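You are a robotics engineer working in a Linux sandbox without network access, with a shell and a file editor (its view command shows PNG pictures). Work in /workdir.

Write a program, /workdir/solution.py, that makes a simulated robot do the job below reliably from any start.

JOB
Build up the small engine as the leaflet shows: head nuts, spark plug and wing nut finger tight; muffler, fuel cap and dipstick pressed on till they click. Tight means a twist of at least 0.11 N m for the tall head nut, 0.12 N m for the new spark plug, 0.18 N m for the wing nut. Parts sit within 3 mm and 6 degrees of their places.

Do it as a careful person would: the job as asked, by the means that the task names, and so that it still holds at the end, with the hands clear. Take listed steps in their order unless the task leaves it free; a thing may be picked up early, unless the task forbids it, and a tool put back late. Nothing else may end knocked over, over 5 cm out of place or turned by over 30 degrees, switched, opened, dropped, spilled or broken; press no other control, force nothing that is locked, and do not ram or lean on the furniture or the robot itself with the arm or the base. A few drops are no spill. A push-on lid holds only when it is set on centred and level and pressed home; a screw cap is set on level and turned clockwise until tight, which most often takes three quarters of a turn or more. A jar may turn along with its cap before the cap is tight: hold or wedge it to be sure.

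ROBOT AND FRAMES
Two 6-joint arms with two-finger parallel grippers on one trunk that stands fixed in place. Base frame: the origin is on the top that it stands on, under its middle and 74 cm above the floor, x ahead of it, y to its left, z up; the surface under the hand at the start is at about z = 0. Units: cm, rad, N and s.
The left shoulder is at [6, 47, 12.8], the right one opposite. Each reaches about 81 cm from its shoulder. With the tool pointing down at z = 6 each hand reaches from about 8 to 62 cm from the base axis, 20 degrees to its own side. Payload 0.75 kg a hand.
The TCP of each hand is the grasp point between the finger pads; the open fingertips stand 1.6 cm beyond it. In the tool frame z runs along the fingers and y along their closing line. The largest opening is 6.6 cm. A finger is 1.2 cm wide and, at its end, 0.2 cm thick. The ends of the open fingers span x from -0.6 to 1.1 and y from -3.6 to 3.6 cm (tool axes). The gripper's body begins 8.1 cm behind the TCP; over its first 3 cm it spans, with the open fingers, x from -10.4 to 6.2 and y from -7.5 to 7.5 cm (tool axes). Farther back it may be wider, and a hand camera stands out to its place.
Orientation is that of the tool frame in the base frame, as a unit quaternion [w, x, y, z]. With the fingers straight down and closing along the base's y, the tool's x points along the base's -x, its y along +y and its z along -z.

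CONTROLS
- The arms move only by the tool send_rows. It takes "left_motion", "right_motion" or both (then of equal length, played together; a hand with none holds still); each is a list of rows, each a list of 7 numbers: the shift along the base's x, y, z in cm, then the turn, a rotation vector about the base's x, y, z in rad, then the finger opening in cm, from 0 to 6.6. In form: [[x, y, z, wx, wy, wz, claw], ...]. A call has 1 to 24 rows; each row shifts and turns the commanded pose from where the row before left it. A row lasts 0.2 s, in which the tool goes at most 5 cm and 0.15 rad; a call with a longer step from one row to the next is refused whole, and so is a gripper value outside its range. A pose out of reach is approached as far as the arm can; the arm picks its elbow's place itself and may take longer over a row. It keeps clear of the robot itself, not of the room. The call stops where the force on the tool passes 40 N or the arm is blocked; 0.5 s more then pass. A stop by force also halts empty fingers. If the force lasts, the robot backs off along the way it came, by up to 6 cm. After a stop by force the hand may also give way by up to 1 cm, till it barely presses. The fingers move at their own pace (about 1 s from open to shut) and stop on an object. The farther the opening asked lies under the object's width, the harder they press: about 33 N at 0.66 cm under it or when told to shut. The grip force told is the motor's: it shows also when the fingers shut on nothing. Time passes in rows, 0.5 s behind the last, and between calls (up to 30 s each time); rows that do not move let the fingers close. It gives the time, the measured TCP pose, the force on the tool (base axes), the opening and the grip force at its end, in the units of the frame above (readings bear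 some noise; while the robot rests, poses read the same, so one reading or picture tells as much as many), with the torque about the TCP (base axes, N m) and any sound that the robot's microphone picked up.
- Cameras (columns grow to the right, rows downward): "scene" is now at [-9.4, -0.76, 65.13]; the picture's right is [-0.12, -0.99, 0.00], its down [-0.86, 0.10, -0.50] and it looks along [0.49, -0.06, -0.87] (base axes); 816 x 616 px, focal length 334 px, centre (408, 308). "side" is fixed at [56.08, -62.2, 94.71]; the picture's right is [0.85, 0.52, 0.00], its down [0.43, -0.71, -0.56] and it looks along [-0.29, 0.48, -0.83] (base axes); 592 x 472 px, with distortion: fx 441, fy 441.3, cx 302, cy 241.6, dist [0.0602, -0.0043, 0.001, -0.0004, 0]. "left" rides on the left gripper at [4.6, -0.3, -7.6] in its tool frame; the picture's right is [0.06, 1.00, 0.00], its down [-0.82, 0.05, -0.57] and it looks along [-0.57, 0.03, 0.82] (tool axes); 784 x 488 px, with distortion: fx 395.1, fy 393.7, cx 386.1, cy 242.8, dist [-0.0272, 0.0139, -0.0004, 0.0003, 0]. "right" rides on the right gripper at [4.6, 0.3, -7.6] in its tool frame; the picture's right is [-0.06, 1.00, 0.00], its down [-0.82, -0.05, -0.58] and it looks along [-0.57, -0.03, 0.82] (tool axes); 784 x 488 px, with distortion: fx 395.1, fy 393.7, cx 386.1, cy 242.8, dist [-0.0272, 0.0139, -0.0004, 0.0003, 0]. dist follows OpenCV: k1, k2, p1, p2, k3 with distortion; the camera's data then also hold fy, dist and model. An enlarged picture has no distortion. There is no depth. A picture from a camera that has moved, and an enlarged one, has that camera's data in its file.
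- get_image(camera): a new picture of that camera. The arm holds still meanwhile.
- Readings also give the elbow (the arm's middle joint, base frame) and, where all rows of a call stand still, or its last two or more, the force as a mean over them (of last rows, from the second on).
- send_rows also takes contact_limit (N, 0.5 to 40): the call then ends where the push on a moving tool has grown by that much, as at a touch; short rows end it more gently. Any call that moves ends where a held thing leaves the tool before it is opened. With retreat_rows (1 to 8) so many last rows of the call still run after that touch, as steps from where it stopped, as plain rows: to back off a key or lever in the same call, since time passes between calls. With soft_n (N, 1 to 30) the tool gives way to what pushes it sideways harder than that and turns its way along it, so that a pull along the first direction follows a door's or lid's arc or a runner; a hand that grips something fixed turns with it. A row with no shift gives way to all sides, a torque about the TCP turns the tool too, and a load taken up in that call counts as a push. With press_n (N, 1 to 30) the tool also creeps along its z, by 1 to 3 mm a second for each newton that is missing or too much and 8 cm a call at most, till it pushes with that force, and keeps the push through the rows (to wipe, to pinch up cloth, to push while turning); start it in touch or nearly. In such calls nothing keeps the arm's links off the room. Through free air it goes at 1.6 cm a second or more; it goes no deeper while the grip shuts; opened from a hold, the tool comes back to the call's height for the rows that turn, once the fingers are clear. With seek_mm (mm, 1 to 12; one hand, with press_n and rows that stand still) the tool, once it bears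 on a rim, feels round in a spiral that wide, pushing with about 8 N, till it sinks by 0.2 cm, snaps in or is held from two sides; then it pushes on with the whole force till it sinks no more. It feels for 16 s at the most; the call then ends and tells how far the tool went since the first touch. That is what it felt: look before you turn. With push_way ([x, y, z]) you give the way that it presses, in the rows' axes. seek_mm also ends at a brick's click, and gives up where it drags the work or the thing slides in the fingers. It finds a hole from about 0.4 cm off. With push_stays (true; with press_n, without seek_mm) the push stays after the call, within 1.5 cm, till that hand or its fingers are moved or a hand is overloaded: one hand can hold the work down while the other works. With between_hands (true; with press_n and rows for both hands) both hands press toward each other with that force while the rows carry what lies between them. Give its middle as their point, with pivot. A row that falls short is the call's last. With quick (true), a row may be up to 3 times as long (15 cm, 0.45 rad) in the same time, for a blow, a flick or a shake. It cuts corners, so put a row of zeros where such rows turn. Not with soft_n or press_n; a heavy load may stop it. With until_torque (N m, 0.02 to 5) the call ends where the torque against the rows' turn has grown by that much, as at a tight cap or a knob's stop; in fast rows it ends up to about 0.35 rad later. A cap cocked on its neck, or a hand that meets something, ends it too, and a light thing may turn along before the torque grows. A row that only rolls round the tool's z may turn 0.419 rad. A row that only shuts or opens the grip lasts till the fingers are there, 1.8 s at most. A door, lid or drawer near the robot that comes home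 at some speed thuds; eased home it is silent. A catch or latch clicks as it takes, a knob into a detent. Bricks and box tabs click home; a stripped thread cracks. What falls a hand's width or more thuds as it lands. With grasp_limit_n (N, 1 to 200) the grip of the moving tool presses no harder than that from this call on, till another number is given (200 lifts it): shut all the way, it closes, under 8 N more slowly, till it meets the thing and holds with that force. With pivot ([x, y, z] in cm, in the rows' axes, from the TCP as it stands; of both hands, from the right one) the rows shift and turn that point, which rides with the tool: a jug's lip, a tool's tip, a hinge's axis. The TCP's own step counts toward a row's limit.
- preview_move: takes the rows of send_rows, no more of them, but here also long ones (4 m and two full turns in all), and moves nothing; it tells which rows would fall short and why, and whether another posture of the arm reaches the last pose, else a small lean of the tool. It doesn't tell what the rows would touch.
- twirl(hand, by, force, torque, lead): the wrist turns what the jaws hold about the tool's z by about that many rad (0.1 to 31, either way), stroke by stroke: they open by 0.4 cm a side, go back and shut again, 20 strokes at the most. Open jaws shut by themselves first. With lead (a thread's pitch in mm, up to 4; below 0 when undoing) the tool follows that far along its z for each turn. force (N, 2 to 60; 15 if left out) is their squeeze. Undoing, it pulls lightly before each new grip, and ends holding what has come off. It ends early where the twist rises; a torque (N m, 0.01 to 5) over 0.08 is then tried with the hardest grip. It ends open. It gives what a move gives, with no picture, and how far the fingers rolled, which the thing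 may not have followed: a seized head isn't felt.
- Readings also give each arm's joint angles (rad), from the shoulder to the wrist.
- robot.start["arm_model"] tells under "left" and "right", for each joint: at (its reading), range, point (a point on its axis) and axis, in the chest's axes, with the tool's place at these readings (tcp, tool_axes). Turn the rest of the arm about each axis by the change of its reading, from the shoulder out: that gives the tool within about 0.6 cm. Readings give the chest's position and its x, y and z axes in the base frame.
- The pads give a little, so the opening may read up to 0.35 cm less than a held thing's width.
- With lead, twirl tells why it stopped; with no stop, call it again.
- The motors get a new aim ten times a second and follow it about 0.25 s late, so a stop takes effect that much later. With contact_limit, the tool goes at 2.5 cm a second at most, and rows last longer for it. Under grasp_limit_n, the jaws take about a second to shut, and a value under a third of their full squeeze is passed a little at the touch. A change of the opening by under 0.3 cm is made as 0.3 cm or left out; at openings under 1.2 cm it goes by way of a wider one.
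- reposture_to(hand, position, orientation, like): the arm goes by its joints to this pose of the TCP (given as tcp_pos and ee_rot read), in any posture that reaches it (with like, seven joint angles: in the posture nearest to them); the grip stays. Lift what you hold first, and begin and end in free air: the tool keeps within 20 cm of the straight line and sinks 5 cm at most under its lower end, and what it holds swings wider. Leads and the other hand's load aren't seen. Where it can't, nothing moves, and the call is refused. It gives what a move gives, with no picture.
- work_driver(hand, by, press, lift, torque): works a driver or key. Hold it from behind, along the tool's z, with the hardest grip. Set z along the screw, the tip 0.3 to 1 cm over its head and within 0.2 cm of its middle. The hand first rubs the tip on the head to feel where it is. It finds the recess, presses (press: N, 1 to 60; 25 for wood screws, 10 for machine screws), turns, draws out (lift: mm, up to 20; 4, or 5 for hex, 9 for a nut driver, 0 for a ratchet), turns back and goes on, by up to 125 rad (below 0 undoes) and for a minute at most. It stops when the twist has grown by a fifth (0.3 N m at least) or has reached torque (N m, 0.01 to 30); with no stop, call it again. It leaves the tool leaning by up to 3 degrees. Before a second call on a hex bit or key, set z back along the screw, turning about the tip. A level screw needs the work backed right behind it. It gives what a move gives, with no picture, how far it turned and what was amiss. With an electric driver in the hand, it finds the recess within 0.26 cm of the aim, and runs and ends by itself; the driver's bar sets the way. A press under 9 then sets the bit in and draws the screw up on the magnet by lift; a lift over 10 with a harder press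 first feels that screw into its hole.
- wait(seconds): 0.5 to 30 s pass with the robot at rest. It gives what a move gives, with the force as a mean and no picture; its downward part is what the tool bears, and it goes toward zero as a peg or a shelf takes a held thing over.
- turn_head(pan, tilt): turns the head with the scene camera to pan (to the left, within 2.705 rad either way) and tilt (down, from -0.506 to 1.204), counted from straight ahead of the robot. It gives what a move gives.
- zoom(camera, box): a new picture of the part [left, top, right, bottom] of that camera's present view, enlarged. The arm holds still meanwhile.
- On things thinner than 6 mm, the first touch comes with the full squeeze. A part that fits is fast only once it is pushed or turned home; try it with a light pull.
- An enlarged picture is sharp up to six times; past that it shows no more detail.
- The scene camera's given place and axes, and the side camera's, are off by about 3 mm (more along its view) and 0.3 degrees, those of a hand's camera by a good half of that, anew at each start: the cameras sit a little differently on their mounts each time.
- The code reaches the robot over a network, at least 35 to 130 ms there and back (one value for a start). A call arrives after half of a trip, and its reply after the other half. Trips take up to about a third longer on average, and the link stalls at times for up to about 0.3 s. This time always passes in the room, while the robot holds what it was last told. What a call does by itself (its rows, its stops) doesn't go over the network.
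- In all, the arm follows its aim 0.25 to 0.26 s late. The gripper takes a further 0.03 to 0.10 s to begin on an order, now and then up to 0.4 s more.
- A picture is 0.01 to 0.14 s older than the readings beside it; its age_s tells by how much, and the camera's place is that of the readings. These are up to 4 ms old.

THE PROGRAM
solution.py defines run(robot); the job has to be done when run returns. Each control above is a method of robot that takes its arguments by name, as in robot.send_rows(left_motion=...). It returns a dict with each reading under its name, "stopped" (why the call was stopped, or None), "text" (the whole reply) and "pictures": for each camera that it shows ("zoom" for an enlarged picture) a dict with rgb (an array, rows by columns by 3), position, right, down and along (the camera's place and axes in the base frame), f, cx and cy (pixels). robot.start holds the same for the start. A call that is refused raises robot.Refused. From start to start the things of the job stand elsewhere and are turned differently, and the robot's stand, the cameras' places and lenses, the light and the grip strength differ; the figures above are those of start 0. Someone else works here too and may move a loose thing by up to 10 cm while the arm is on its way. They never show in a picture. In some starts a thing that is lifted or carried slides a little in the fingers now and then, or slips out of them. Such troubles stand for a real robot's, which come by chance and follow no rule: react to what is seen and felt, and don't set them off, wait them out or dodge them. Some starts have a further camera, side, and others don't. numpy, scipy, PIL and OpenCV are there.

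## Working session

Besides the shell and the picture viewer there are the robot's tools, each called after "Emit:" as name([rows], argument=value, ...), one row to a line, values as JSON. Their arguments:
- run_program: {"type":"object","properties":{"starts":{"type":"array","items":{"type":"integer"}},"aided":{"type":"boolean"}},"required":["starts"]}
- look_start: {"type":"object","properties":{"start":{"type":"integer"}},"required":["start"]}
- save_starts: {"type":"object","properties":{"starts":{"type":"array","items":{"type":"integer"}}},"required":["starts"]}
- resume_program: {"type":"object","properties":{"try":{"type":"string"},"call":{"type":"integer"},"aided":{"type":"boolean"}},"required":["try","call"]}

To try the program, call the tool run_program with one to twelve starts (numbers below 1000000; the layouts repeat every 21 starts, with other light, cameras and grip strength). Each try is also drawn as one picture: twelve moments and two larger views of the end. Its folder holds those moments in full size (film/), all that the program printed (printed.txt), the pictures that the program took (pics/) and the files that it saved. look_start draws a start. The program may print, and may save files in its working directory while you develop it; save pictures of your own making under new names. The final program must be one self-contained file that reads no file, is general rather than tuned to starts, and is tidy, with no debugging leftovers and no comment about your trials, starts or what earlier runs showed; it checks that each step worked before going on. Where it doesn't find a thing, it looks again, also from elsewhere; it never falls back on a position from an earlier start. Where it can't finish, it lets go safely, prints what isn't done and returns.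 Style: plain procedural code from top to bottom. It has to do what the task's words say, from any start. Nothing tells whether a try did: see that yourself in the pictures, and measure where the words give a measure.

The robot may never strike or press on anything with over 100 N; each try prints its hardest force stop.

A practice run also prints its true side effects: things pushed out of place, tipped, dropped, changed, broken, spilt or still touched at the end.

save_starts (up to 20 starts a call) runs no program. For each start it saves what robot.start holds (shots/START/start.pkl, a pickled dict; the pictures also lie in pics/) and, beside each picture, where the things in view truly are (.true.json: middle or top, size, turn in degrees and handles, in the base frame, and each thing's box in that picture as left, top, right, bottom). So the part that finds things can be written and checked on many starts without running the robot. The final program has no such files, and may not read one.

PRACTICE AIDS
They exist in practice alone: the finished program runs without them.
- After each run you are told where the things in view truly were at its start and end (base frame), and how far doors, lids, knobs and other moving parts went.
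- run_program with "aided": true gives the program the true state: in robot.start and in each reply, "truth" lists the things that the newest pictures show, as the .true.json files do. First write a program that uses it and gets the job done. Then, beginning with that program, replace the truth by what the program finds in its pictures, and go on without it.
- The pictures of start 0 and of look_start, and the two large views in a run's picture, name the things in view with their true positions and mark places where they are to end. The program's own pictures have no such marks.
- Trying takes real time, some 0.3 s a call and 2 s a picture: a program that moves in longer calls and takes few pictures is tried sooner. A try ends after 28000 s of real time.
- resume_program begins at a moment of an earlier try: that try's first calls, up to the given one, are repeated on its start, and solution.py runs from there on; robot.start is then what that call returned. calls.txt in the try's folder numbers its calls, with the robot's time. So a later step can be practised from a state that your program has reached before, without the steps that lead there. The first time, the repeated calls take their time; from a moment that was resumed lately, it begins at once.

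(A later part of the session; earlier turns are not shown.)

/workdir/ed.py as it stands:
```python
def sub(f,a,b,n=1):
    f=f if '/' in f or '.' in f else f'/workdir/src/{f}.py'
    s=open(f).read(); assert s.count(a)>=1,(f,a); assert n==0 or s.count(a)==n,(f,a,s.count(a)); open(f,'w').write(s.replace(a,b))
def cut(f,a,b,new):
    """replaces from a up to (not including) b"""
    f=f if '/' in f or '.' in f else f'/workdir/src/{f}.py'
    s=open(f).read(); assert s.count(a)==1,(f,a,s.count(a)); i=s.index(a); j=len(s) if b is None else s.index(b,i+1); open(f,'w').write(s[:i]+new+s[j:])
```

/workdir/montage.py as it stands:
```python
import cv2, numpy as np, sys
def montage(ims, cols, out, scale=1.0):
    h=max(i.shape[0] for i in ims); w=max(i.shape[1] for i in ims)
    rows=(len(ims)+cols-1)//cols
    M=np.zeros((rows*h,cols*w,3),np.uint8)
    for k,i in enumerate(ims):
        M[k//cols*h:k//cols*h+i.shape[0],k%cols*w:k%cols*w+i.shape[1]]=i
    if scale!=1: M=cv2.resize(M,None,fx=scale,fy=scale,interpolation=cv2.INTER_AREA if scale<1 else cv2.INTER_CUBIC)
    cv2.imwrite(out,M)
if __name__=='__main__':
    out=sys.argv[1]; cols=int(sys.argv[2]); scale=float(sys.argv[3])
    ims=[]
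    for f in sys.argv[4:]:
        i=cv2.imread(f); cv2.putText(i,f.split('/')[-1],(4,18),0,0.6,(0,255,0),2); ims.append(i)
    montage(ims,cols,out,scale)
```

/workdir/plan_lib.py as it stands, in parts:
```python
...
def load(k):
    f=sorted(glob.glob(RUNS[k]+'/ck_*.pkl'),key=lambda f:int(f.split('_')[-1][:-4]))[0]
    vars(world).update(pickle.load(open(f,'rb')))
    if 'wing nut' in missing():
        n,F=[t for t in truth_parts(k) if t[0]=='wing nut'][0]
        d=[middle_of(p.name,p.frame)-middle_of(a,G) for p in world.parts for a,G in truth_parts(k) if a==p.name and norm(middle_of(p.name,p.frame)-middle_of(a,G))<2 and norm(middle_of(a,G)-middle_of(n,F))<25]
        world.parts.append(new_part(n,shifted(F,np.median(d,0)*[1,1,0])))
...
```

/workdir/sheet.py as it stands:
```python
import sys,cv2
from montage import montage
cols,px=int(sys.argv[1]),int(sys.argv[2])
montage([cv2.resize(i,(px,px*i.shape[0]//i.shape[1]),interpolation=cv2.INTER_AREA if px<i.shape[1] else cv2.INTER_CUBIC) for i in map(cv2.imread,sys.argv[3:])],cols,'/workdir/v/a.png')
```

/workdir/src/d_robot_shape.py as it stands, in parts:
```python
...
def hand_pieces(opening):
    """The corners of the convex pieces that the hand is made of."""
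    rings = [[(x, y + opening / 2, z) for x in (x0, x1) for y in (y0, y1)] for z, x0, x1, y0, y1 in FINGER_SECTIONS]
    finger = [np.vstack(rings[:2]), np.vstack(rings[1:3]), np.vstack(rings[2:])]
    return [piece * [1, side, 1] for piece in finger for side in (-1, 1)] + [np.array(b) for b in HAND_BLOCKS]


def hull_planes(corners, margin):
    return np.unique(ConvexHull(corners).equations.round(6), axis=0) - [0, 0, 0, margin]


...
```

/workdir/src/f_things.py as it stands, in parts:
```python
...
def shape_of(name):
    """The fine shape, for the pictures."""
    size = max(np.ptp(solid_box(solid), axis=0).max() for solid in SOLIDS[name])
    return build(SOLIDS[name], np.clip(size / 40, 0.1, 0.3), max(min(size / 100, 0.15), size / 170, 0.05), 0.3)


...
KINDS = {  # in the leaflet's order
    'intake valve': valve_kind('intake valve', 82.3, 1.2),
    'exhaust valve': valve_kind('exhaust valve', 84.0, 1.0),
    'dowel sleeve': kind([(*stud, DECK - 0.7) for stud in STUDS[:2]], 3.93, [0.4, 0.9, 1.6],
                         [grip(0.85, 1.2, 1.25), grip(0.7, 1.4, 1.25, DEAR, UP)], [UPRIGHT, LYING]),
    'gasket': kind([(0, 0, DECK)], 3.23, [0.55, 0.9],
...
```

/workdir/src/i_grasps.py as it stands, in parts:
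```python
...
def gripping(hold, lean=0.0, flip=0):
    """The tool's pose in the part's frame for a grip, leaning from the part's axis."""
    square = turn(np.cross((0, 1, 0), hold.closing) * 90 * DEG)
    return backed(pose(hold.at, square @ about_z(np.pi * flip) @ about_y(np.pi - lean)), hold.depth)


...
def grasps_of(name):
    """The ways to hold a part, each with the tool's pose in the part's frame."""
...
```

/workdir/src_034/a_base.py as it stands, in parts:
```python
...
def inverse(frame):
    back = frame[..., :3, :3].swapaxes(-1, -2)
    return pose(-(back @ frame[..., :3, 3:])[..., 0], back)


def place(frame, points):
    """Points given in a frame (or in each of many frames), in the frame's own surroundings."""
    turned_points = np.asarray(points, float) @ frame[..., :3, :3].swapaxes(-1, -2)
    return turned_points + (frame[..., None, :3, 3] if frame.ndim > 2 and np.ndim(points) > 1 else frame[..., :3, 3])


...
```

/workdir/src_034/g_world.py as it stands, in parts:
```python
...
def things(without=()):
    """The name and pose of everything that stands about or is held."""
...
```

```bash
cd /workdir; cat src/l_survey.py src/m_job.py
```

```text
# ---------------------------------------------------------------- finding the things on the table

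CELL = 0.2


def steep_pixels(view):
    image = level_image(view, 0)
    return np.uint8(norm(np.dstack([cv2.Sobel(image, -1, 1, 0), cv2.Sobel(image, -1, 0, 1)]), axis=-1) > 0.6)


def table_corners(view):
    """The near right and the far left corner of the top in reach; its sides show as long straight edges."""
    x, y = np.mgrid[-1:75:0.5, -70:70:0.5]
    grid = np.dstack([x, y, 0 * x])
    seen = unhidden(hide_behind([view])[0], grid.reshape(-1, 3), 0.5).reshape(x.shape)
    steep = seen * sample(cv2.dilate(steep_pixels(view), np.ones((3, 3))), project(view, grid))
    xs, ys = (values[steep.sum(axis) > 0.7 * seen.sum(axis).clip(40)] for values, axis in ((x[:, 0], 1), (y[0], 0)))
    return np.array([[-1, ys[ys < -40].max(initial=-70) + 0.5], [xs[xs > 55].min(initial=75) - 0.5, ys[ys > 40].min(initial=70) - 0.5]])


def on_table(view, pixels):
    lens = [[view.focal[0], 0, view.centre[0]], [0, view.focal[1], view.centre[1]], [0, 0, 1]]
    rays = cv2.undistortPoints(pixels[:, None].astype(float), np.array(lens), view.dist)[:, 0]
    rays = np.c_[rays, np.ones(len(rays))] @ view.frame[:3, :3].T
    return view.frame[:3, 3] + rays * (view.frame[2, 3] / np.maximum(-rays[:, 2:], 1e-3))


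def blobs_in(view):
    """Clusters of sharp edges that no known thing accounts for, each as points on the table."""
    low, high = world.table
    points = on_table(view, np.vstack([np.argwhere(steep_pixels(view))[:, ::-1], (0, 0)]))[:, :2]
    cells = np.unique(((points[((points > low) & (points < high)).all(1)] - low) / CELL).astype(int), axis=0)
    points = np.c_[low + (cells + 0.5) * CELL, np.zeros(len(cells))]
    seen = unhidden(hide_behind([view])[0], points, 0.5)
    marks = np.zeros(((high - low) / CELL + 1).astype(int), np.uint8)
    marks[tuple(cells[seen].T)] = 1
    labels = cv2.connectedComponents(cv2.dilate(marks, np.ones((4, 4))))[1][tuple(cells.T)] * seen
    blobs = [points[labels == label] for label in np.unique(labels[seen])]
    return sorted((blob for blob in blobs if len(blob) > 7), key=lambda blob: -len(blob))


def circle_round(blob):
    centre = (blob.min(0) + blob.max(0)) / 2
    return centre, norm(blob - centre, axis=1).max()


def resting_poses(name, view, point):
    """The ways in which a thing could rest so that its middle is seen at a point of the table."""
    shape, eye, poses = shape_of(name), view.frame[:3, 3], []
    for lean, spin in KINDS[name].poses if name in KINDS else [UPRIGHT]:
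        period = 2 * np.pi if lean % 180 else 2 * np.pi / folds_of(name) if folds_of(name) else 0.01
        for yaw in period * spread(period * shape.size, 0.45, 1, 48):
            frame = shifted(resting_pose(name, np.zeros(2), yaw, lean, spin), UP * STAND_TOP * (name == 'gasket'))
            poses.append(shifted(frame, (point + (eye - point) * middle_of(name, frame)[2] / eye[2]) * [1, 1, 0]))
    return poses


def tint_match(name, frame, view):
    """How well a thing's colour against the table's is that of its kind, from 0 to 1; a glint may make it brighter."""
    shape, colours = shape_of(name), []
    inside = np.argwhere(shape.grid < 0) * shape.step + shape.low
    around = middle_of(name, frame) * [1, 1, 0] + np.c_[polygon(shape.size + 2.5, 60), np.zeros(60)]
    for points in (place(frame, inside[::1 + len(inside) // 300]), around):
        points = points[unhidden(view, points) | (np.arange(len(points)) == 0)]
        colours.append(np.median(sample(level_image(view, 1), project(view, points) / 2), 0))
    (red, green, blue), (bright, ruddy) = colours[0] - colours[1], TINTS[name]
    brighter, redder = (red + green + blue) / 3 - bright, red - (green + blue) / 2 - ruddy
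    glint = max(brighter, 0)
    return np.exp(-0.5 * (brighter / (0.45 + glint)) ** 2 - 0.5 * (redder / (0.15 + 0.25 * ruddy + 0.25 * glint)) ** 2)


def missing():
    names = [name for name, _ in things()]
    return [name for name in TINTS if names.count(name) < (len(KINDS[name].seats) if name in KINDS else 1)]


def look_in_rack(camera):
    """Finds the parts that stand in the rack's holes."""
    names, rack = sorted(set(missing()) & set(RACK_FEET)), world.furniture.get('rack')
    if not names or rack is None:
        return
    view = look(camera, rack[:3, 3] + UP * 5, 12)
    del world.furniture['rack']
    result = search(shape_of('rack'), [rack], hide_behind([view]), resting_freedom('rack', rack, 2, 0.04), 4)
    world.furniture['rack'] = rack = result.frame if result.score > 0.5 and result.count > 150 else rack
    for name in names:
        hide_behind([view])
        starts = [rack @ pose((0, hole, RACK_FEET[name])) for hole in RACK_HOLES]
        result = max((search(shape_of(name), twins(name, start), [view], resting_freedom(name, start, 0.3), 0.5) for start in starts),
                     key=lambda found: found.score * (found.count > 40))
        if result.score > 0.4 and result.count > 40:
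            world.parts.append(new_part(name, result.frame))


def identify(blob, view):
    """Fits the missing things to a blob and notes the one that matches, if any."""
    (point, radius), eye, best = circle_round(blob), view.frame[:3, 3], (0.35, None, None)
    for name in missing():
        shape = shape_of(name)
        if 0.3 < shape.size / radius < 2.2 and sum(name == wrong and norm((spot - point)[:2]) < 3 for wrong, spot in world.ruled_out) < 2:
            starts, reach = resting_poses(name, view, point), max(abs(radius - shape.size), 1.0) + max(0.25 * shape.size, 0.3)
            result = search(shape, starts, [view], resting_freedom(name, starts[-1], reach, 0.04), reach, 3, 500)
            apart = room_around(outer_points(name, result.frame[None]), 0.0, [thing for thing in things() if thing[0] != 'stand' or name != 'gasket'])[0] > -0.2
            if apart and result.score > 0.42 and result.count > 0.6 * len(own_edges(shape, result.frame, eye, 500)):
                covered = hidden_by_shape(bulk_of(name), result.frame, blob, eye, 0.3).mean()
                best = max(best, (result.score * covered ** 0.5 * tint_match(name, result.frame, view), name, result.frame), key=lambda option: option[0])
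    _, name, frame = best
    if name == 'rack':
        world.furniture['rack'] = frame
        look_in_rack(view.camera)
    elif name:
        world.parts.append(new_part(name, frame))
        note_stand(world.parts[-1])
    return name is not None


def find_with(camera):
    """Looks for what is missing; gives the view and the middles of the blobs that stay unexplained."""
    whole, unexplained = look(camera), []
    if 'rack' in world.furniture and in_picture(whole, project(whole, world.furniture['rack'][:3, 3])):
        look_in_rack(camera)
    for rough in blobs_in(whole):
        point, radius = circle_round(rough)
        if missing() and unhidden(hide_behind([whole])[0], rough, 0.5).sum() > 7:
            view, found = look(camera, point, max(radius + 3, 7)), True
            while found:
                found = False
                for blob in blobs_in(view):
                    centre = circle_round(blob)[0]
                    if not found and norm(blob - point, axis=1).min() < radius + 0.5 and all(norm(centre - spot) > 0.7 for spot in unexplained):
                        found = identify(blob, view)
                        unexplained += [centre] * (not found and len(blob) > 30)
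    return hide_behind([whole])[0], unexplained


def well_shown(view, spots, farthest):
    pixels = project(view, spots)
    shown = (np.abs(pixels / view.size - 0.5) < 0.43).all(1) & (norm(spots - view.frame[:3, 3], axis=1) < farthest)
    shown[shown] = unhidden(view, spots[shown] + UP * 0.8, 1.2)
    return shown


def best_lookout(spots, weights):
    """The hand and the posture that show most of some spots on the table."""
    best, order = (0, None, None), np.searchsorted(np.cumsum(weights), spread(12, 1) * weights.sum())
    for hand, target, swing, lean in product(HANDS, spots[np.unique(order)], (-0.7, 0, 0.7), (-0.3, 0.15, 0.6)):
        joints = backward(hand, viewing_pose(hand, target, 20, swing, lean, 0))
        if posture_cost(joints) < 1 and path_room(hand, joints[None])[0] > 2:
            view = lens_view(hand, forward(hand, joints) @ world.arms[hand].mount)
            gain = weights @ well_shown(hide_behind([hide_behind_robot(view, hand, {hand: joints})])[0], spots, 45)
            if gain > best[0] and clears_base(hand, joints[None], 6.6):
                best = gain, hand, joints
    return best[1:]


def find_leaflet():
    """The leaflet stands in the arms' way, and its pictures aren't to be taken for parts."""
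    view, results = hide_behind([look('scene')])[0], []
    for y in range(-45, 46, 15):
        starts = [pose((50, y, 0), about_z(yaw * DEG)) for yaw in range(-20, 21, 5)]
        results.append(search(shape_of('leaflet'), starts, [view], freedom((55, y, 10), [6, 6, 0.1], [0.002, 0.002, 0.1]), 10, 3, 600))
    best = max(results, key=lambda result: result.score * (result.count > 100))
    if best.score > 0.42:
        world.furniture['leaflet'] = best.frame
    world.table = table_corners(view)


def survey():
    """Finds all loose things anew: with the head camera, then with the hands' where that one can't see."""
    world.parts = [part for part in world.parts if part.seated]
    for hand in HANDS:
        park(hand)
    if 'gasket' in missing():
        world.furniture.pop('stand', None)
    (x0, y0), (x1, y1) = world.table
    spots = np.mgrid[x0:x1:1.5, y0:y1:1.5, :1].reshape(3, -1).T
    spots = spots[room_around(spots[:, None] + UP * 0.3, 0.0, things()) > 0.7]
    view, unexplained = find_with('scene')
    weights = np.where(well_shown(view, spots, 130), 0.02, 1.0)
    for spot in unexplained:
        weights[norm(spots - spot, axis=1) < 2] = 4
    for _ in range(10):
        hand, joints = best_lookout(spots, weights) if missing() else (None, None)
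        if hand is None:
            break
        park(other(hand))
        world.arms[hand].opening = 6.6
        travel(hand, joints)
        weights[well_shown(find_with(hand)[0], spots, 45)] *= 0.1


# ---------------------------------------------------------------- the job

def look_at_seat(part):
    """Brings a hand's camera to a part's seat; gives the hand."""
    point, options = middle_of(part.name, world.engine @ part.seat), []
    for hand, swing, lean in product(HANDS, (-0.5, 0, 0.5), (0.15, 0.4)):
        joints = backward(hand, viewing_pose(hand, point, 8, swing, lean, 0))
        options.append((posture_cost(joints) + 0.01 * norm(point - SHOULDER[hand]) + 10 * (path_room(hand, joints[None])[0] < 1), hand, joints))
    _, hand, joints = min(options, key=lambda option: option[0])
    park(other(hand), watching=True)
    world.arms[hand].opening = 6.6
    travel(hand, joints)
    return hand


def height_on_seat(part, hand):
    """How high a part stands over its place, as the hand sees it from where it is or from a better place."""
    height = sight_seated(part, hand)
    if height is None:
        height = sight_seated(part, look_at_seat(part))
    if height is None:
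        lose(part, 'is not on its place')
    return height


def part_for(name, seat):
    """The part that is on this seat already, else the handiest loose one; one that is nowhere may have fallen into place."""
    for searched in (False, True):
        parts = [part for part in world.parts if part.name == name and (part.seat is seat or not part.seated)]
        for part in parts:
            part.seat = seat
        if len(parts) > 1:
            return min(parts, key=lambda part: -1 if part.seated else plan_move(part, goals_on_engine(name, seat)).cost)
        if parts:
            return parts[0]
        if not searched:
            survey()
    part = new_part(name, world.engine @ seat)
    part.seat, part.seated = seat, True
    world.parts.append(part)
    height_on_seat(part, look_at_seat(part))
    return part


def fit_on(name, seat):
    """Sets a part on its seat, fastens it and checks that it is down."""
    kind, part = KINDS[name], part_for(name, seat)
    height = height_on_seat(part, look_at_seat(part) if part.seated else bring(part))
    if height > kind.stop + 0.35 and not kind.top:
        height = height_on_seat(part, bring(part))
    if kind.thread:
        height = height_on_seat(part, screw_down(part))
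    if kind.top and (not world.clicked if kind.stop else height > 0.2):
        height = height_on_seat(part, press_home(part))
    if kind.top and kind.stop and not world.clicked:
        raise Trouble(f'the {name} has not clicked')
    if height > 0.25 + 0.3 * world.clicked:
        raise Trouble(f'the {name} stands too high')
    world.tried, world.clicked = [], False


def set_aside(part):
    """Sets a held part on a free spot of the table."""
    table = goals_on_table(part, goals_on_engine(part.name, part.seat))
    table.costs, opening = table.costs.clip(max=10), width_now(part.hand) + 1
    puts = put_options(table, part.hand, inverse(part.in_hand), opening)
    costs = with_room(part.hand, puts, [opening], things([part]))
    if np.isfinite(costs).any():
        put_down(part, puts.tools[costs.argmin()], table.frames[puts.index[costs.argmin()]])
    else:
        put_down(part, world.tried[-1], part.frame)


def clear_hands():
    """Empties the hands safely and takes them out of the way."""
    for hand in HANDS:
        part = held_by(hand)
        if part and width_now(hand) > 0.2:
            set_aside(part)
        elif part:
            world.parts = [kept for kept in world.parts if kept is not part]
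        if world.arms[hand].opening < width_now(hand) - 0.2:
            set_fingers(hand, width_now(hand) + 0.8)
        park(hand)


def persist(action, *arguments):
    """Does a step, starting over with clear hands after any trouble; tells whether it got done."""
    for attempt in range(8):
        try:
            if attempt:
                clear_hands()
            action(*arguments)
            return True
        except (Trouble, world.robot.Refused) as trouble:
            print(f'trouble: {trouble}')
    return False


def get_ready():
    find_engine()
    find_leaflet()
    for hand in HANDS:
        calibrate_arm(hand)
    survey()


def run(robot):
    begin(robot)
    steps = [(name, seat) for name, kind in KINDS.items() for seat in kind.seats]
    if persist(get_ready):
        while steps and persist(fit_on, *steps[0]):
            steps.pop(0)
    persist(clear_hands)
    print('not done: ' + ', '.join(name for name, _ in steps) if steps else 'the engine is built')
```

```bash
cd /workdir; python3 - <<'E'
from ed import *
sub('l_survey',"[thing for thing in things() if thing[0] != 'stand' or name != 'gasket'])[0] > -0.2","things())[0] > -0.2")
E
sleep 240; cat /tmp/tp_a.txt /tmp/tp_b.txt; cat harness.py; cat lg
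```

```text
start 0 engine [32.1  2.7]
  intake valve at [ 32.4 -14.3] rel [  0.3 -17. ] direct 4.5 via 4.0 (36s)
  exhaust valve at [46.9 -4.9] rel [14.8 -7.6] direct 4.2 via 2.6 (28s)
  gasket at [49.7 27. ] rel [17.7 24.2] direct inf via inf (1s)
  pan at [50.  6.] rel [17.9  3.2] direct inf via inf (1s)
start 1 engine [32.2 -2.7]
  intake valve at [ 19.3 -38.3] rel [-12.9 -35.6] direct inf via 3.5 (36s)
  gasket at [43.9 28.6] rel [11.7 31.3] direct inf via inf (1s)
  head nut at [48.  -6.6] rel [15.8 -4. ] direct inf via 2.2 (6s)
  head nut at [42.3 -5.4] rel [10.1 -2.8] direct inf via 5.2 (8s)
  muffler at [55.1 25.4] rel [22.9 28.1] direct inf via 2.2 (7s)
start 2 engine [32.   2.7]
  exhaust valve at [  5.5 -31.8] rel [-26.5 -34.6] direct inf via 3.6 (28s)
  dowel sleeve at [41.4  1.6] rel [ 9.4 -1.2] direct inf via 4.0 (20s)
  gasket at [41.5 24.2] rel [ 9.6 21.5] direct inf via inf (1s)
  head at [52.8  3.9] rel [20.8  1.2] direct inf via 1.1 (1s)
start 3 engine [31.9  2. ]
  gasket at [41.4 27.9] rel [ 9.5 25.9] direct inf via inf (1s)
  head nut at [ 15.9 -39.6] rel [-16.  -41.6] direct inf via 4.9 (4s)
  muffler at [42.3 39.6] rel [10.4 37.6] direct inf via 1.8 (12s)
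start 4 engine [32.3  7.1]
  gasket at [36.6 31.9] rel [ 4.3 24.8] direct inf via inf (1s)
start 10 engine [31.5 -7.6]
  gasket at [52.6 17.7] rel [21.1 25.2] direct inf via inf (0s)
  head nut at [ 30.4 -24.6] rel [ -1.1 -17.1] direct inf via 3.4 (4s)
start 11 engine [32.2  2.2]
  intake valve at [ 38.8 -31.7] rel [  6.6 -33.9] direct inf via 3.0 (29s)
  gasket at [42.5 32.4] rel [10.3 30.2] direct inf via inf (1s)
  head nut at [ 39.5 -11.2] rel [  7.3 -13.4] direct inf via 3.2 (6s)
  wing nut at [ 33.9 -10.2] rel [  1.7 -12.3] direct inf via 6.2 (7s)
start 12 engine [27.3  2.6]
  gasket at [50.1 20.1] rel [22.9 17.5] direct inf via inf (0s)
start 13 engine [32.   2.5]
  exhaust valve at [ 40.7 -20.6] rel [  8.7 -23.1] direct 5.4 via 3.3 (36s)
  gasket at [52.8 28.6] rel [20.7 26.1] direct inf via inf (1s)
  pan at [47.7  9.9] rel [15.6  7.4] direct inf via inf (1s)
start 14 engine [32.2  2.1]
  gasket at [52.2 15.9] rel [20.1 13.9] direct inf via inf (1s)
  head nut at [20.6  6.6] rel [-11.6   4.5] direct inf via 3.5 (8s)
  head nut at [49.4 -4.5] rel [17.2 -6.6] direct inf via 2.7 (5s)
  wing nut at [22.4 -7.8] rel [-9.8 -9.9] direct inf via 5.6 (8s)
  muffler at [38.1 53.1] rel [ 5.9 51. ] direct 4.7 via 2.0 (10s)
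start 15 engine [32.4 -2.8]
  gasket at [51.7 21.1] rel [19.4 23.9] direct inf via inf (0s)
  head nut at [17.7 -5.4] rel [-14.6  -2.6] direct inf via 3.4 (7s)
  muffler at [28.4 42.6] rel [-4.  45.4] direct inf via 2.1 (7s)
start 16 engine [32.3  2.4]
"""Development harness: logs calls, saves overlays and checkpoints. exec'd into dev's globals."""
import os, traceback
class Logged:
    def __init__(s,robot,n=0):
        s.r=robot; s.start=robot.start; s.Refused=robot.Refused; s.n=n; s.truth={}; s.log=[]; s.eat(robot.start); s.verbose=False
    def eat(s,r):
        T=r.get('truth') or []
        if isinstance(T,dict): T=T.get('things',[])
        s.last_truth=T
        for t in T: s.truth[(t['name'],tuple(t['centre']))]=t
    def __getattr__(s,name):
        def call(**k):
            r=getattr(s.r,name)(**k); s.n+=1; s.eat(r)
            s.log.append((s.n,name,k,{a:b for a,b in r.items() if a not in('pictures','truth')}))
            odd=[f'{a}={str(b)[:110]}' for a,b in r.items() if (a=='stopped' and b) or 'reach' in a or 'sound' in a or 'hear' in a]
            if odd: say('   !',name,*odd)
            if s.verbose in k: h=[a[:-7] for a in k if 'motion' in a][0]; say('   .',{a:b for a,b in k.items() if 'motion' not in a},r[h+'_tcp_pos'],r[h+'_ft_force'],brief(r))
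            return r
        return call
KNOWN=('stopped','text','pictures','truth','time_s','chest position','chest axes','head pan, tilt')
def brief(r):
    return ' '.join(f'{a}={b}' for a,b in r.items() if a not in KNOWN and not a.startswith(('left_','right_')) and 'joints allow' not in a)
def say(*a):
    with open('log.txt','a') as f: print(f"[{getattr(world,'robot',None) and world.robot.n}|{world.reading['time_s']:.0f}s]" if hasattr(world,'reading') else '',*a,file=f)
def state(h):
    r=world.reading; return f"w={r[h+'_gripper_width']} g={r[h+'_grasp_force']} F={r[h+'_ft_force']} M={r[h+'_wrist_torque']}"
def checkpoint(tag):
    d={k:v for k,v in vars(world).items() if k!='robot'}
    for v in d['lenses'].values(): v.levels={}; v.things=[]
    pickle.dump(d,open(f'ck_{world.robot.n}.pkl','wb')); say('== checkpoint',tag)
def restore(robot,path):
    world.clicked=False; vars(world).update(pickle.load(open(path,'rb'))); world.robot=Logged(robot,int(path.split('ck_')[-1][:-4]))
def snap(tag,view,items,point,half,px=420):
    os.makedirs('ov',exist_ok=True); snap.k+=1
    cv2.imwrite(f'ov/{world.robot.n:04d}_{snap.k%100:02d}_{tag.replace(" ","_")}.jpg',draw(view,items,crop=(point,half,px),gain=1.25,label=f'{world.robot.n} {tag}'),[1,88])
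snap.k=0
def keep(tag,**k):
    """Stores a view with its context for work offline."""
    os.makedirs('views',exist_ok=True)
    vs=[SimpleNamespace(**{**vars(v),'levels':{},'things':[],'rgb':cv2.imencode('.jpg',v.rgb,[1,97])[1]}) for v in k.pop('views')]
    pickle.dump(dict(k,views=vs,things=things(),tag=tag),open(f'views/{world.robot.n:04d}_{tag.replace(" ","_")}.pkl','wb'))
def unkeep(f):
    d=pickle.load(open(f,'rb'))
    for v in d['views']: v.rgb=cv2.imdecode(v.rgb,1)
    return d
def wrap(name):
    def deco(f):
        inner=globals()[name]; globals()[name]=lambda *a,**k: f(inner,*a,**k)
    return deco
LAST=SimpleNamespace(result=None,all=[])
def instrument():
    @wrap('fit')
    def _(f,*a,**k): LAST.result=f(*a,**k); LAST.all=LAST.all[-200:]+[LAST.result]; return LAST.result
    @wrap('search')
    def _(f,*a,**k): LAST.result=f(*a,**k); return LAST.result
    @wrap('sight_engine')
    def _(f,view,reach=0.25):
        E=world.engine; F=view.frame; r=f(view,reach); R=LAST.result
        say(f'  engine {view.camera} score {R.score:.2f} n {R.count} off',place(inverse(E)@R.frame,UP*DECK)-UP*DECK,(difference(E,R.frame)[3:]/DEG).round(1),'' if r is None else f'left {place(inverse(world.engine)@r,UP*DECK)-UP*DECK}')
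        if r is None or reach>.5: snap('engine',view,[(shape_of('engine'),view.frame@inverse(F)@R.frame)],place(world.engine,UP*DECK),12,520)
        return r
    @wrap('sight_part')
    def _(f,part,P,views,*a,**k):
        LAST.all=[]; ok=f(part,P,views,*a,**k); R=([r for r in LAST.all if r.frame is part.frame] or [LAST.result])[0]; m=middle_of(part.name,R.frame)
        say(f'  part {part.name} {ok} score {R.score:.2f} n {R.count} off',m-middle_of(part.name,P),(difference(P,unspun(part.name,R.frame,P) if KINDS[part.name].folds!=2 else R.frame)[3:]/DEG).round(1))
        snap(f'see {part.name} {R.score:.2f}',views[0],[(shape_of(part.name),R.frame)],m,shape_of(part.name).size+.6); keep('see '+part.name,views=views,name=part.name,frame=R.frame,start=P); return ok
    @wrap('sight_seated')
    def _(f,part,*a,**k):
        P=part.frame; h=f(part,*a,**k); R=LAST.result; m=middle_of(part.name,R.frame)
        say(f'  seated {part.name} {h if h is None else round(h,2)} score {R.score:.2f} n {R.count} at',place(inverse(world.engine@part.seat),R.frame[:3,3]),'tilt',round(tilt(R.frame)/DEG,1))
        for v in LAST.views: snap(f'set {part.name} {R.score:.2f}',v,[(shape_of(part.name),R.frame)],m,shape_of(part.name).size+1.2)
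        keep('set '+part.name,views=LAST.views,name=part.name,frame=R.frame,start=P,seat=LAST.seat); return h
    @wrap('views_round')
    def _(f,*a,**k): LAST.views,LAST.seat=f(*a,**k); return LAST.views,LAST.seat
    @wrap('fit_engine')
    def _(f,view,reach):
        r=f(view,reach); R=LAST.result
        if view.camera=="scene" or "views_round"==sys._getframe(2).f_code.co_name:
            say(f'  engine side {view.camera} score {R.score:.2f} n {R.count} off',place(inverse(world.engine)@R.frame,UP*DECK)-UP*DECK,(difference(world.engine,R.frame)[3:]/DEG).round(1))
            if r is None: snap('engine',view,[(shape_of('engine'),R.frame)],place(world.engine,UP*DECK),12,520)
        return r
    @wrap('sight_held')
    def _(f,part,views,*a,**k):
        P=part.in_hand; LAST.all=[]; T=tool_now(part.hand)
        try: f(part,views,*a,**k)
        finally:
            R=min(LAST.all,key=lambda r:norm(r.frame-T@part.in_hand)); Q=inverse(T)@R.frame; m=middle_of(part.name,R.frame)
            say(f'  held {part.name} score {R.score:.2f} ({LAST.all[0].score:.2f}/{LAST.result.score:.2f}) n {R.count} off',middle_of(part.name,Q)-middle_of(part.name,P),(difference(P,unspun(part.name,Q,P))[3:]/DEG).round(1),f'w={width_now(part.hand)}')
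            for v in views: snap(f'held {part.name} {R.score:.2f}',v,[(shape_of(part.name),R.frame)],m,shape_of(part.name).size+.8)
            keep('held '+part.name,views=views,name=part.name,frame=R.frame,tool=T,start=T@P)
    @wrap('roll')
    def _(f,hand,angle,opening,*a,**k):
        q=joints_now(hand)[5]; ok=f(hand,angle,opening,*a,**k)
        if opening<2 and (angle>.4 or twist_now(hand)>.19): say(f'  roll {joints_now(hand)[5]-q:.2f}/{angle:.2f} twist {twist_now(hand):.2f} w={width_now(hand)}',place(inverse(world.engine),place(tool_now(hand),UP)),round(180-tilt(tool_now(hand))/DEG,1))
        return ok
    @wrap('plan_move')
    def _(f,part,*a,**k):
        b=f(part,*a,**k)
        if any(part is p for p in world.parts): say(f'  plan {part.name} at',part.frame[:3,3].round(1),f'{b.cost:.2f}',*((b.hand,'lean',round(np.arccos(-b.grasp.tool[2,2])/DEG),b.grasp.at,backward(b.hand,b.pick).round(1),backward(b.hand,b.put).round(1)) if b.cost<1e9 else ()))
        return b
    @wrap('settle')
    def _(f,hand,target,tolerance=0.05,point=(0,0,0)):
        n=world.robot.n; f(hand,target,tolerance,point); now=tool_now(hand)
        say(f'  settle {world.robot.n-n} calls',place(now,point)-place(target,point),round(norm(difference(target,now)[3:])/DEG,2))
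    @wrap('height_over')
    def _(f,part,seat):
        r=f(part,seat); say('  over seat',place(inverse(seat),(tool_now(part.hand)@part.in_hand)[:3,3]),state(part.hand)); return r
    @wrap('set_fingers')
    def _(f,hand,*a,**k): f(hand,*a,**k); say('  fingers',a,state(hand))
    @wrap('identify')
    def _(f,blob,view):
        n=len(things()); r=f(blob,view); c,rad=circle_round(blob)
        if view.camera!='scene' and (r or len(blob)>30):
            new=things()[-1] if r else None
            say('  blob',view.camera,c[:2].round(),len(blob),new and new[0]); snap('blob',view,[(shape_of(new[0]),new[1])] if r else [],c,rad+2,240)
        return r
    @wrap('find_with')
    def _(f,camera):
        r=f(camera); say(' found with',camera,'missing',missing())
        if camera!='scene': keep('survey',views=[r[0]])
        return r
    @wrap('survey')
    def _(f):
        f(); say('survey:',*[f'{p.name}{middle_of(p.name,p.frame)[:2].round().astype(int)}' for p in world.parts if not p.seated]); checkpoint('survey')
    @wrap('fit_on')
    def _(f,name,seat):
        say('STEP',name)
        try: f(name,seat)
        except Exception as e: say('TROUBLE',e,[f'{q.name}:{q.lineno}' for q in traceback.extract_tb(e.__traceback__) if q.name!='_'][1:]); raise
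        p=[p for p in world.parts if p.seat is seat and p.seated][0]; truth_of(p); world.count=getattr(world,'count',0)+1; checkpoint('done '+name)
    @wrap('clear_hands')
    def _(f):
        try: f()
        except Exception as e: say('TROUBLE clear',e,[f'{q.name}:{q.lineno}' for q in traceback.extract_tb(e.__traceback__) if q.name!='_'][1:]); raise
    @wrap('press_home')
    def _(f,part):
        world.robot.verbose='press_n'
        try: return f(part)
        finally: world.robot.verbose=False
def steps_from(n,until=19):
    steps=[(name,seat) for name,kind in KINDS.items() for seat in kind.seats]
    for p in world.parts:
        if p.seat is not None: p.seat=[q for m,q in steps if m==p.name and np.allclose(q[:2,3],p.seat[:2,3])][0]
    for k in range(n,until):
        world.count=k
        if not persist(fit_on,*steps[k]): print('gave up at',steps[k][0]); break
    persist(clear_hands)
def start_number(): return int(os.getcwd().split('start')[-1].split('_')[0])
def guarded(f):
    t=time.time()
    try: f()
    except Exception as e: say(traceback.format_exc()); print(repr(e))
    say('real',round(time.time()-t),'cpu',round(time.process_time())); pickle.dump(world.robot.log,open('log.pkl','wb'))

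def sheet(files,out='/workdir/v/a.png',cols=5,px=300):
    montage([cv2.resize(i,(px,px*i.shape[0]//i.shape[1]),interpolation=cv2.INTER_AREA) for i in map(cv2.imread,files)],cols,out)
def check(part,hand):
    m=middle_of(part.name,part.frame)
    for cam in (hand,'scene'):
        v=look(cam) if cam==hand else look('scene',m,6); hide_behind([v],[part]); snap('set '+part.name,v,[(shape_of(part.name),part.frame)],m,shape_of(part.name).size+1.5)
        keep('set '+part.name,views=[v],name=part.name,frame=part.frame)
    truth_of(part,m)
def truth_of(part,m=None):
    m=middle_of(part.name,part.frame) if m is None else m
    say('  truth',[(np.round(t['centre']-m,2),t['centre'][2],t['yaw'],t['tilt']) for t in world.robot.last_truth if NAMES.get(t['name'])==part.name and norm(m-t['centre'])<6])
def pull(name,k=0):
    seat=KINDS[name].seats[k]; say('STEP pull',name)
    try:
        if name in missing(): survey()
        ps=[p for p in world.parts if p.name==name and not p.seated]
        if not ps: raise Trouble('none')
        part=min(ps,key=lambda p:norm((middle_of(name,p.frame)-world.engine[:3,3])[:2])); part.seat=seat
        height_on_seat(part,bring(part)); world.tried=[]; checkpoint('pulled')
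    except Exception as e: say('TROUBLE',e,[f'{q.name}:{q.lineno}' for q in traceback.extract_tb(e.__traceback__) if q.name!='_'][1:]); raise
def some(todo):
    steps=[(name,seat) for name,kind in KINDS.items() for seat in kind.seats]
    for t in todo[start_number()%21]:
        if not (persist(fit_on,*steps[t]) if isinstance(t,int) else persist(pull,*t)): print('gave up at',t); break
    persist(clear_hands)
#!/bin/bash
# lg RUN [from] [to]: compact log
awk -F'[][|]' -v a=${2:-37} -v b=${3:-99999} '/^\[/{on=($2>=a&&$2<=b)} on' /workdir/runs/$1/log.txt | grep -v "${SKIP:-engine \|settle \|^    \|^  File}" | sed 's/  */ /g; s/\[ /[/g; s/ \]/]/g; s/array//g; s/score //; s/True //' | cut -c1-${W:-150}
```

```bash
cd /workdir; pkill -f t_plan.py; cat plan_lib.py; grep -n "gasket" src_034/f_things.py; grep -n "FINGER_SECTIONS" -A3 src_034/d_robot_shape.py | head; cat > t_g.py <<'E'
from plan_lib import *
load(0)
print(len(grasps_of('gasket')))
name='gasket'
for hold in KINDS[name].grips:
    hulls = [hull_planes(piece, 0) for piece in hand_pieces(hold.width)]
    for lean in np.array([0,15,30,45,60,-15,-30,-45,-60])*DEG:
        tool = gripping(hold, lean, 0)
        points = place(inverse(tool), shape_of(name).creases[:, :3])
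        print(hold.at,round(lean/DEG),[round((points @ planes[:, :3].T + planes[:, 3]).max(1).min(),2) for planes in hulls][:3])
E
python3 t_g.py
```

```text
from dev import *
RUNS={int(d.split('start')[1]):d for d in sorted(glob.glob('/workdir/runs/02[89]_start*')+glob.glob('/workdir/runs/03[01]_start*'))}
import dev
def cb(hand,joints,op):
    tool=forward(hand,joints); b=place(tool,hand_balls(3.0)[:,:3]); r=norm(b[...,:2]-SHOULDER[hand][:2],axis=-1)-hand_balls(3.0)[:,3]
    return norm(place(tool,[(0,3.2,-4),(0,-3.2,-4)])-SHOULDER[hand]*[1,1,0],axis=-1).min()>15.5
dev.clears_base=cb
def load(k):
    f=sorted(glob.glob(RUNS[k]+'/ck_*.pkl'),key=lambda f:int(f.split('_')[-1][:-4]))[0]
    vars(world).update(pickle.load(open(f,'rb')))
    if 'wing nut' in missing():
        n,F=[t for t in truth_parts(k) if t[0]=='wing nut'][0]
        d=[middle_of(p.name,p.frame)-middle_of(a,G) for p in world.parts for a,G in truth_parts(k) if a==p.name and norm(middle_of(p.name,p.frame)-middle_of(a,G))<2 and norm(middle_of(a,G)-middle_of(n,F))<25]
        world.parts.append(new_part(n,shifted(F,np.median(d,0)*[1,1,0])))
STEPS=[(name,seat) for name,kind in KINDS.items() for seat in kind.seats]
def seat_it(part,seat): part.seat,part.seated,part.frame=seat,True,world.engine@seat
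def why(part,more=()):
    obs=things([part])
    for hand in HANDS:
        bests=[]; n=0
        for g in [*grasps_of(part.name),*more]:
            P=pick_options(part,hand,g,pick_frames(part)@g.tool); ok=np.isfinite(P.costs); n+=ok.sum()
            if ok.any():
                r=arm_room(hand,P.joints[ok].reshape(-1,6),open_width(g),obs).reshape(ok.sum(),-1); i=r.min(1).argmax()
                bests.append((r[i].min(),g,P.joints[ok][i,r[i].argmin()],r[i].argmin(),P.costs[ok][i],P.joints[ok][i]))
        for r,g,q,st,c,Q in sorted(bests,key=lambda b:-b[0])[:3]:
            e,w,T=arm_links(hand,q); B=hand_balls(open_width(g)); rows=[]
            for o in [None]+obs:
                rr=room_around(place(T,B[:,:3])[:,None],B[:,3:],[o] if o else []); i=rr.argmin()
                if o is None: base=rr[i]
                fr=room_around((w+(e-w)*np.linspace(0,.6,6)[:,None])[None],3.5,[o] if o else [])[0]
                if rr[i]<.3 and (o is None or rr[i]<base): rows.append((o[0] if o else 'post',round(rr[i],2),B[i,:3].round(1).tolist()))
                if fr<.3: rows.append((o[0] if o else 'post','forearm',round(fr,2)))
            print('     ',hand,n,'reachable; room',round(r,2),'cost',round(c,2),'stage',st,'tilt',round(180-tilt(T)/DEG),'grip',g.at,'base',cb(hand,Q,3),q,*rows)
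def upto(k,name):
    load(k)
    for n,seat in STEPS:
        ps=[p for p in world.parts if p.name==n and not p.seated]
        if n==name: ps[0].seat=seat; return ps[0]
        seat_it(ps[0],seat)
55:def gasket_solids():
82:    'gasket': gasket_solids(),
160:    'gasket': kind([(0, 0, DECK)], 3.23, [0.35, 0.9],
185:    'intake valve': (-0.4, 0.05), 'exhaust valve': (-1.0, 0.36), 'dowel sleeve': (-0.52, 0.27), 'gasket': (-1.0, 0.95),
4:FINGER_SECTIONS = [  # z, x from, x to, inner y, outer y, when shut
5-    (1.65, -0.55, 0.55, 0.0, 0.2), (-0.2, -1.0, 1.0, 0.05, 0.95), (-3.7, -2.0, 1.95, 0.4, 2.35),
6-    (-4.6, -2.3, 2.75, 0.45, 2.5), (-5.8, -2.6, 2.75, 0.45, 2.55), (-8.2, -2.0, 2.0, 0.45, 2.55)]
7-HAND_BLOCKS = [  # rail, motor, camera, bracket
--
17:    rings = [[(x, y + opening / 2, z) for x in (x0, x1) for y in (y0, y1)] for z, x0, x1, y0, y1 in FINGER_SECTIONS]
18-    finger = [np.vstack(rings[:2]), np.vstack(rings[1:3]), np.vstack(rings[2:])]
19-    return [piece * [1, side, 1] for piece in finger for side in (-1, 1)] + [np.array(b) for b in HAND_BLOCKS]
20-
46
[ 0.  -4.3  0.1] 0 [np.float64(0.01), np.float64(-0.17), np.float64(1.45)]
[ 0.  -4.3  0.1] 15 [np.float64(0.0), np.float64(-0.19), np.float64(0.99)]
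[ 0.  -4.3  0.1] 30 [np.float64(0.0), np.float64(-0.18), np.float64(0.6)]
[ 0.  -4.3  0.1] 45 [np.float64(0.0), np.float64(-0.3), np.float64(0.24)]
[ 0.  -4.3  0.1] 60 [np.float64(0.0), np.float64(-0.3), np.float64(0.05)]
[ 0.  -4.3  0.1] -15 [np.float64(0.0), np.float64(-0.12), np.float64(1.01)]
[ 0.  -4.3  0.1] -30 [np.float64(0.0), np.float64(-0.13), np.float64(0.6)]
[ 0.  -4.3  0.1] -45 [np.float64(0.0), np.float64(-0.18), np.float64(0.26)]
[ 0.  -4.3  0.1] -60 [np.float64(0.0), np.float64(-0.3), np.float64(0.05)]
[-3.2 -0.2  0.1] 0 [np.float64(0.01), np.float64(-0.15), np.float64(1.45)]
[-3.2 -0.2  0.1] 15 [np.float64(0.0), np.float64(-0.16), np.float64(0.96)]
[-3.2 -0.2  0.1] 30 [np.float64(0.0), np.float64(-0.17), np.float64(0.61)]
[-3.2 -0.2  0.1] 45 [np.float64(0.0), np.float64(-0.18), np.float64(0.2)]
[-3.2 -0.2  0.1] 60 [np.float64(0.0), np.float64(-0.17), np.float64(0.05)]
[-3.2 -0.2  0.1] -15 [np.float64(0.0), np.float64(-0.14), np.float64(1.0)]
[-3.2 -0.2  0.1] -30 [np.float64(0.0), np.float64(-0.14), np.float64(0.62)]
[-3.2 -0.2  0.1] -45 [np.float64(0.0), np.float64(-0.13), np.float64(0.24)]
[-3.2 -0.2  0.1] -60 [np.float64(0.0), np.float64(-0.31), np.float64(0.05)]
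[ 3.2 -0.2  0.1] 0 [np.float64(-0.15), np.float64(0.01), np.float64(1.45)]
[ 3.2 -0.2  0.1] 15 [np.float64(-0.16), np.float64(0.0), np.float64(0.97)]
[ 3.2 -0.2  0.1] 30 [np.float64(-0.17), np.float64(0.0), np.float64(0.64)]
[ 3.2 -0.2  0.1] 45 [np.float64(-0.18), np.float64(0.0), np.float64(0.53)]
[ 3.2 -0.2  0.1] 60 [np.float64(-0.17), np.float64(0.0), np.float64(0.12)]
[ 3.2 -0.2  0.1] -15 [np.float64(-0.14), np.float64(0.0), np.float64(0.99)]
[ 3.2 -0.2  0.1] -30 [np.float64(-0.14), np.float64(0.0), np.float64(0.63)]
[ 3.2 -0.2  0.1] -45 [np.float64(-0.13), np.float64(0.0), np.float64(0.27)]
[ 3.2 -0.2  0.1] -60 [np.float64(-0.26), np.float64(0.0), np.float64(-0.02)]
```

```bash
cd /workdir; sed -n 160,163p src_034/f_things.py; ls runs/034_start1/ov | grep -i gasket | head -40
```

```text
    'gasket': kind([(0, 0, DECK)], 3.23, [0.35, 0.9],
                   [grip((0, 4.42, 0.1), 1.55, 1.3), grip((0, -4.3, 0.1), 1.8, 1.3)] +
                   [grip((x, 1.15, 0.1), 2.35, 1.3, 0, CROSSWISE) for x in (-3.52, 3.52)],
                   [UPRIGHT], folds=1, spread=0.6, squeeze=15),
0288_75_see_gasket_0.85.jpg
0296_76_see_gasket_0.70.jpg
0298_77_see_gasket_0.73.jpg
0309_78_held_gasket_0.77.jpg
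0314_80_held_gasket_0.74.jpg
0314_81_held_gasket_0.74.jpg
0314_82_held_gasket_0.74.jpg
0319_84_held_gasket_0.72.jpg
0319_85_held_gasket_0.72.jpg
0319_86_held_gasket_0.72.jpg
0333_87_set_gasket_0.76.jpg
0333_88_set_gasket_0.76.jpg
0333_89_set_gasket_0.76.jpg
0336_90_see_gasket_0.87.jpg
0352_91_set_gasket_0.74.jpg
0352_92_set_gasket_0.74.jpg
0352_93_set_gasket_0.74.jpg
0355_94_see_gasket_0.86.jpg
0371_95_set_gasket_0.74.jpg
0371_96_set_gasket_0.74.jpg
0371_97_set_gasket_0.74.jpg
0374_98_see_gasket_0.89.jpg
0390_00_set_gasket_0.74.jpg
0390_01_set_gasket_0.74.jpg
0390_99_set_gasket_0.74.jpg
0393_02_see_gasket_0.84.jpg
0409_03_set_gasket_0.71.jpg
0409_04_set_gasket_0.71.jpg
0409_05_set_gasket_0.71.jpg
0412_06_see_gasket_0.89.jpg
0428_07_set_gasket_0.74.jpg
0428_08_set_gasket_0.74.jpg
0428_09_set_gasket_0.74.jpg
0431_10_see_gasket_0.80.jpg
0447_11_set_gasket_0.74.jpg
0447_12_set_gasket_0.74.jpg
0447_13_set_gasket_0.74.jpg
0450_14_see_gasket_0.82.jpg
0466_15_set_gasket_0.74.jpg
0466_16_set_gasket_0.74.jpg
```

```bash
cd /workdir; rm -f v/a.png; python3 sheet.py 3 420 runs/034_start1/ov/0288_75* runs/034_start1/ov/0309_78* runs/034_start1/ov/0333_87*
```

```text
(no output)
```

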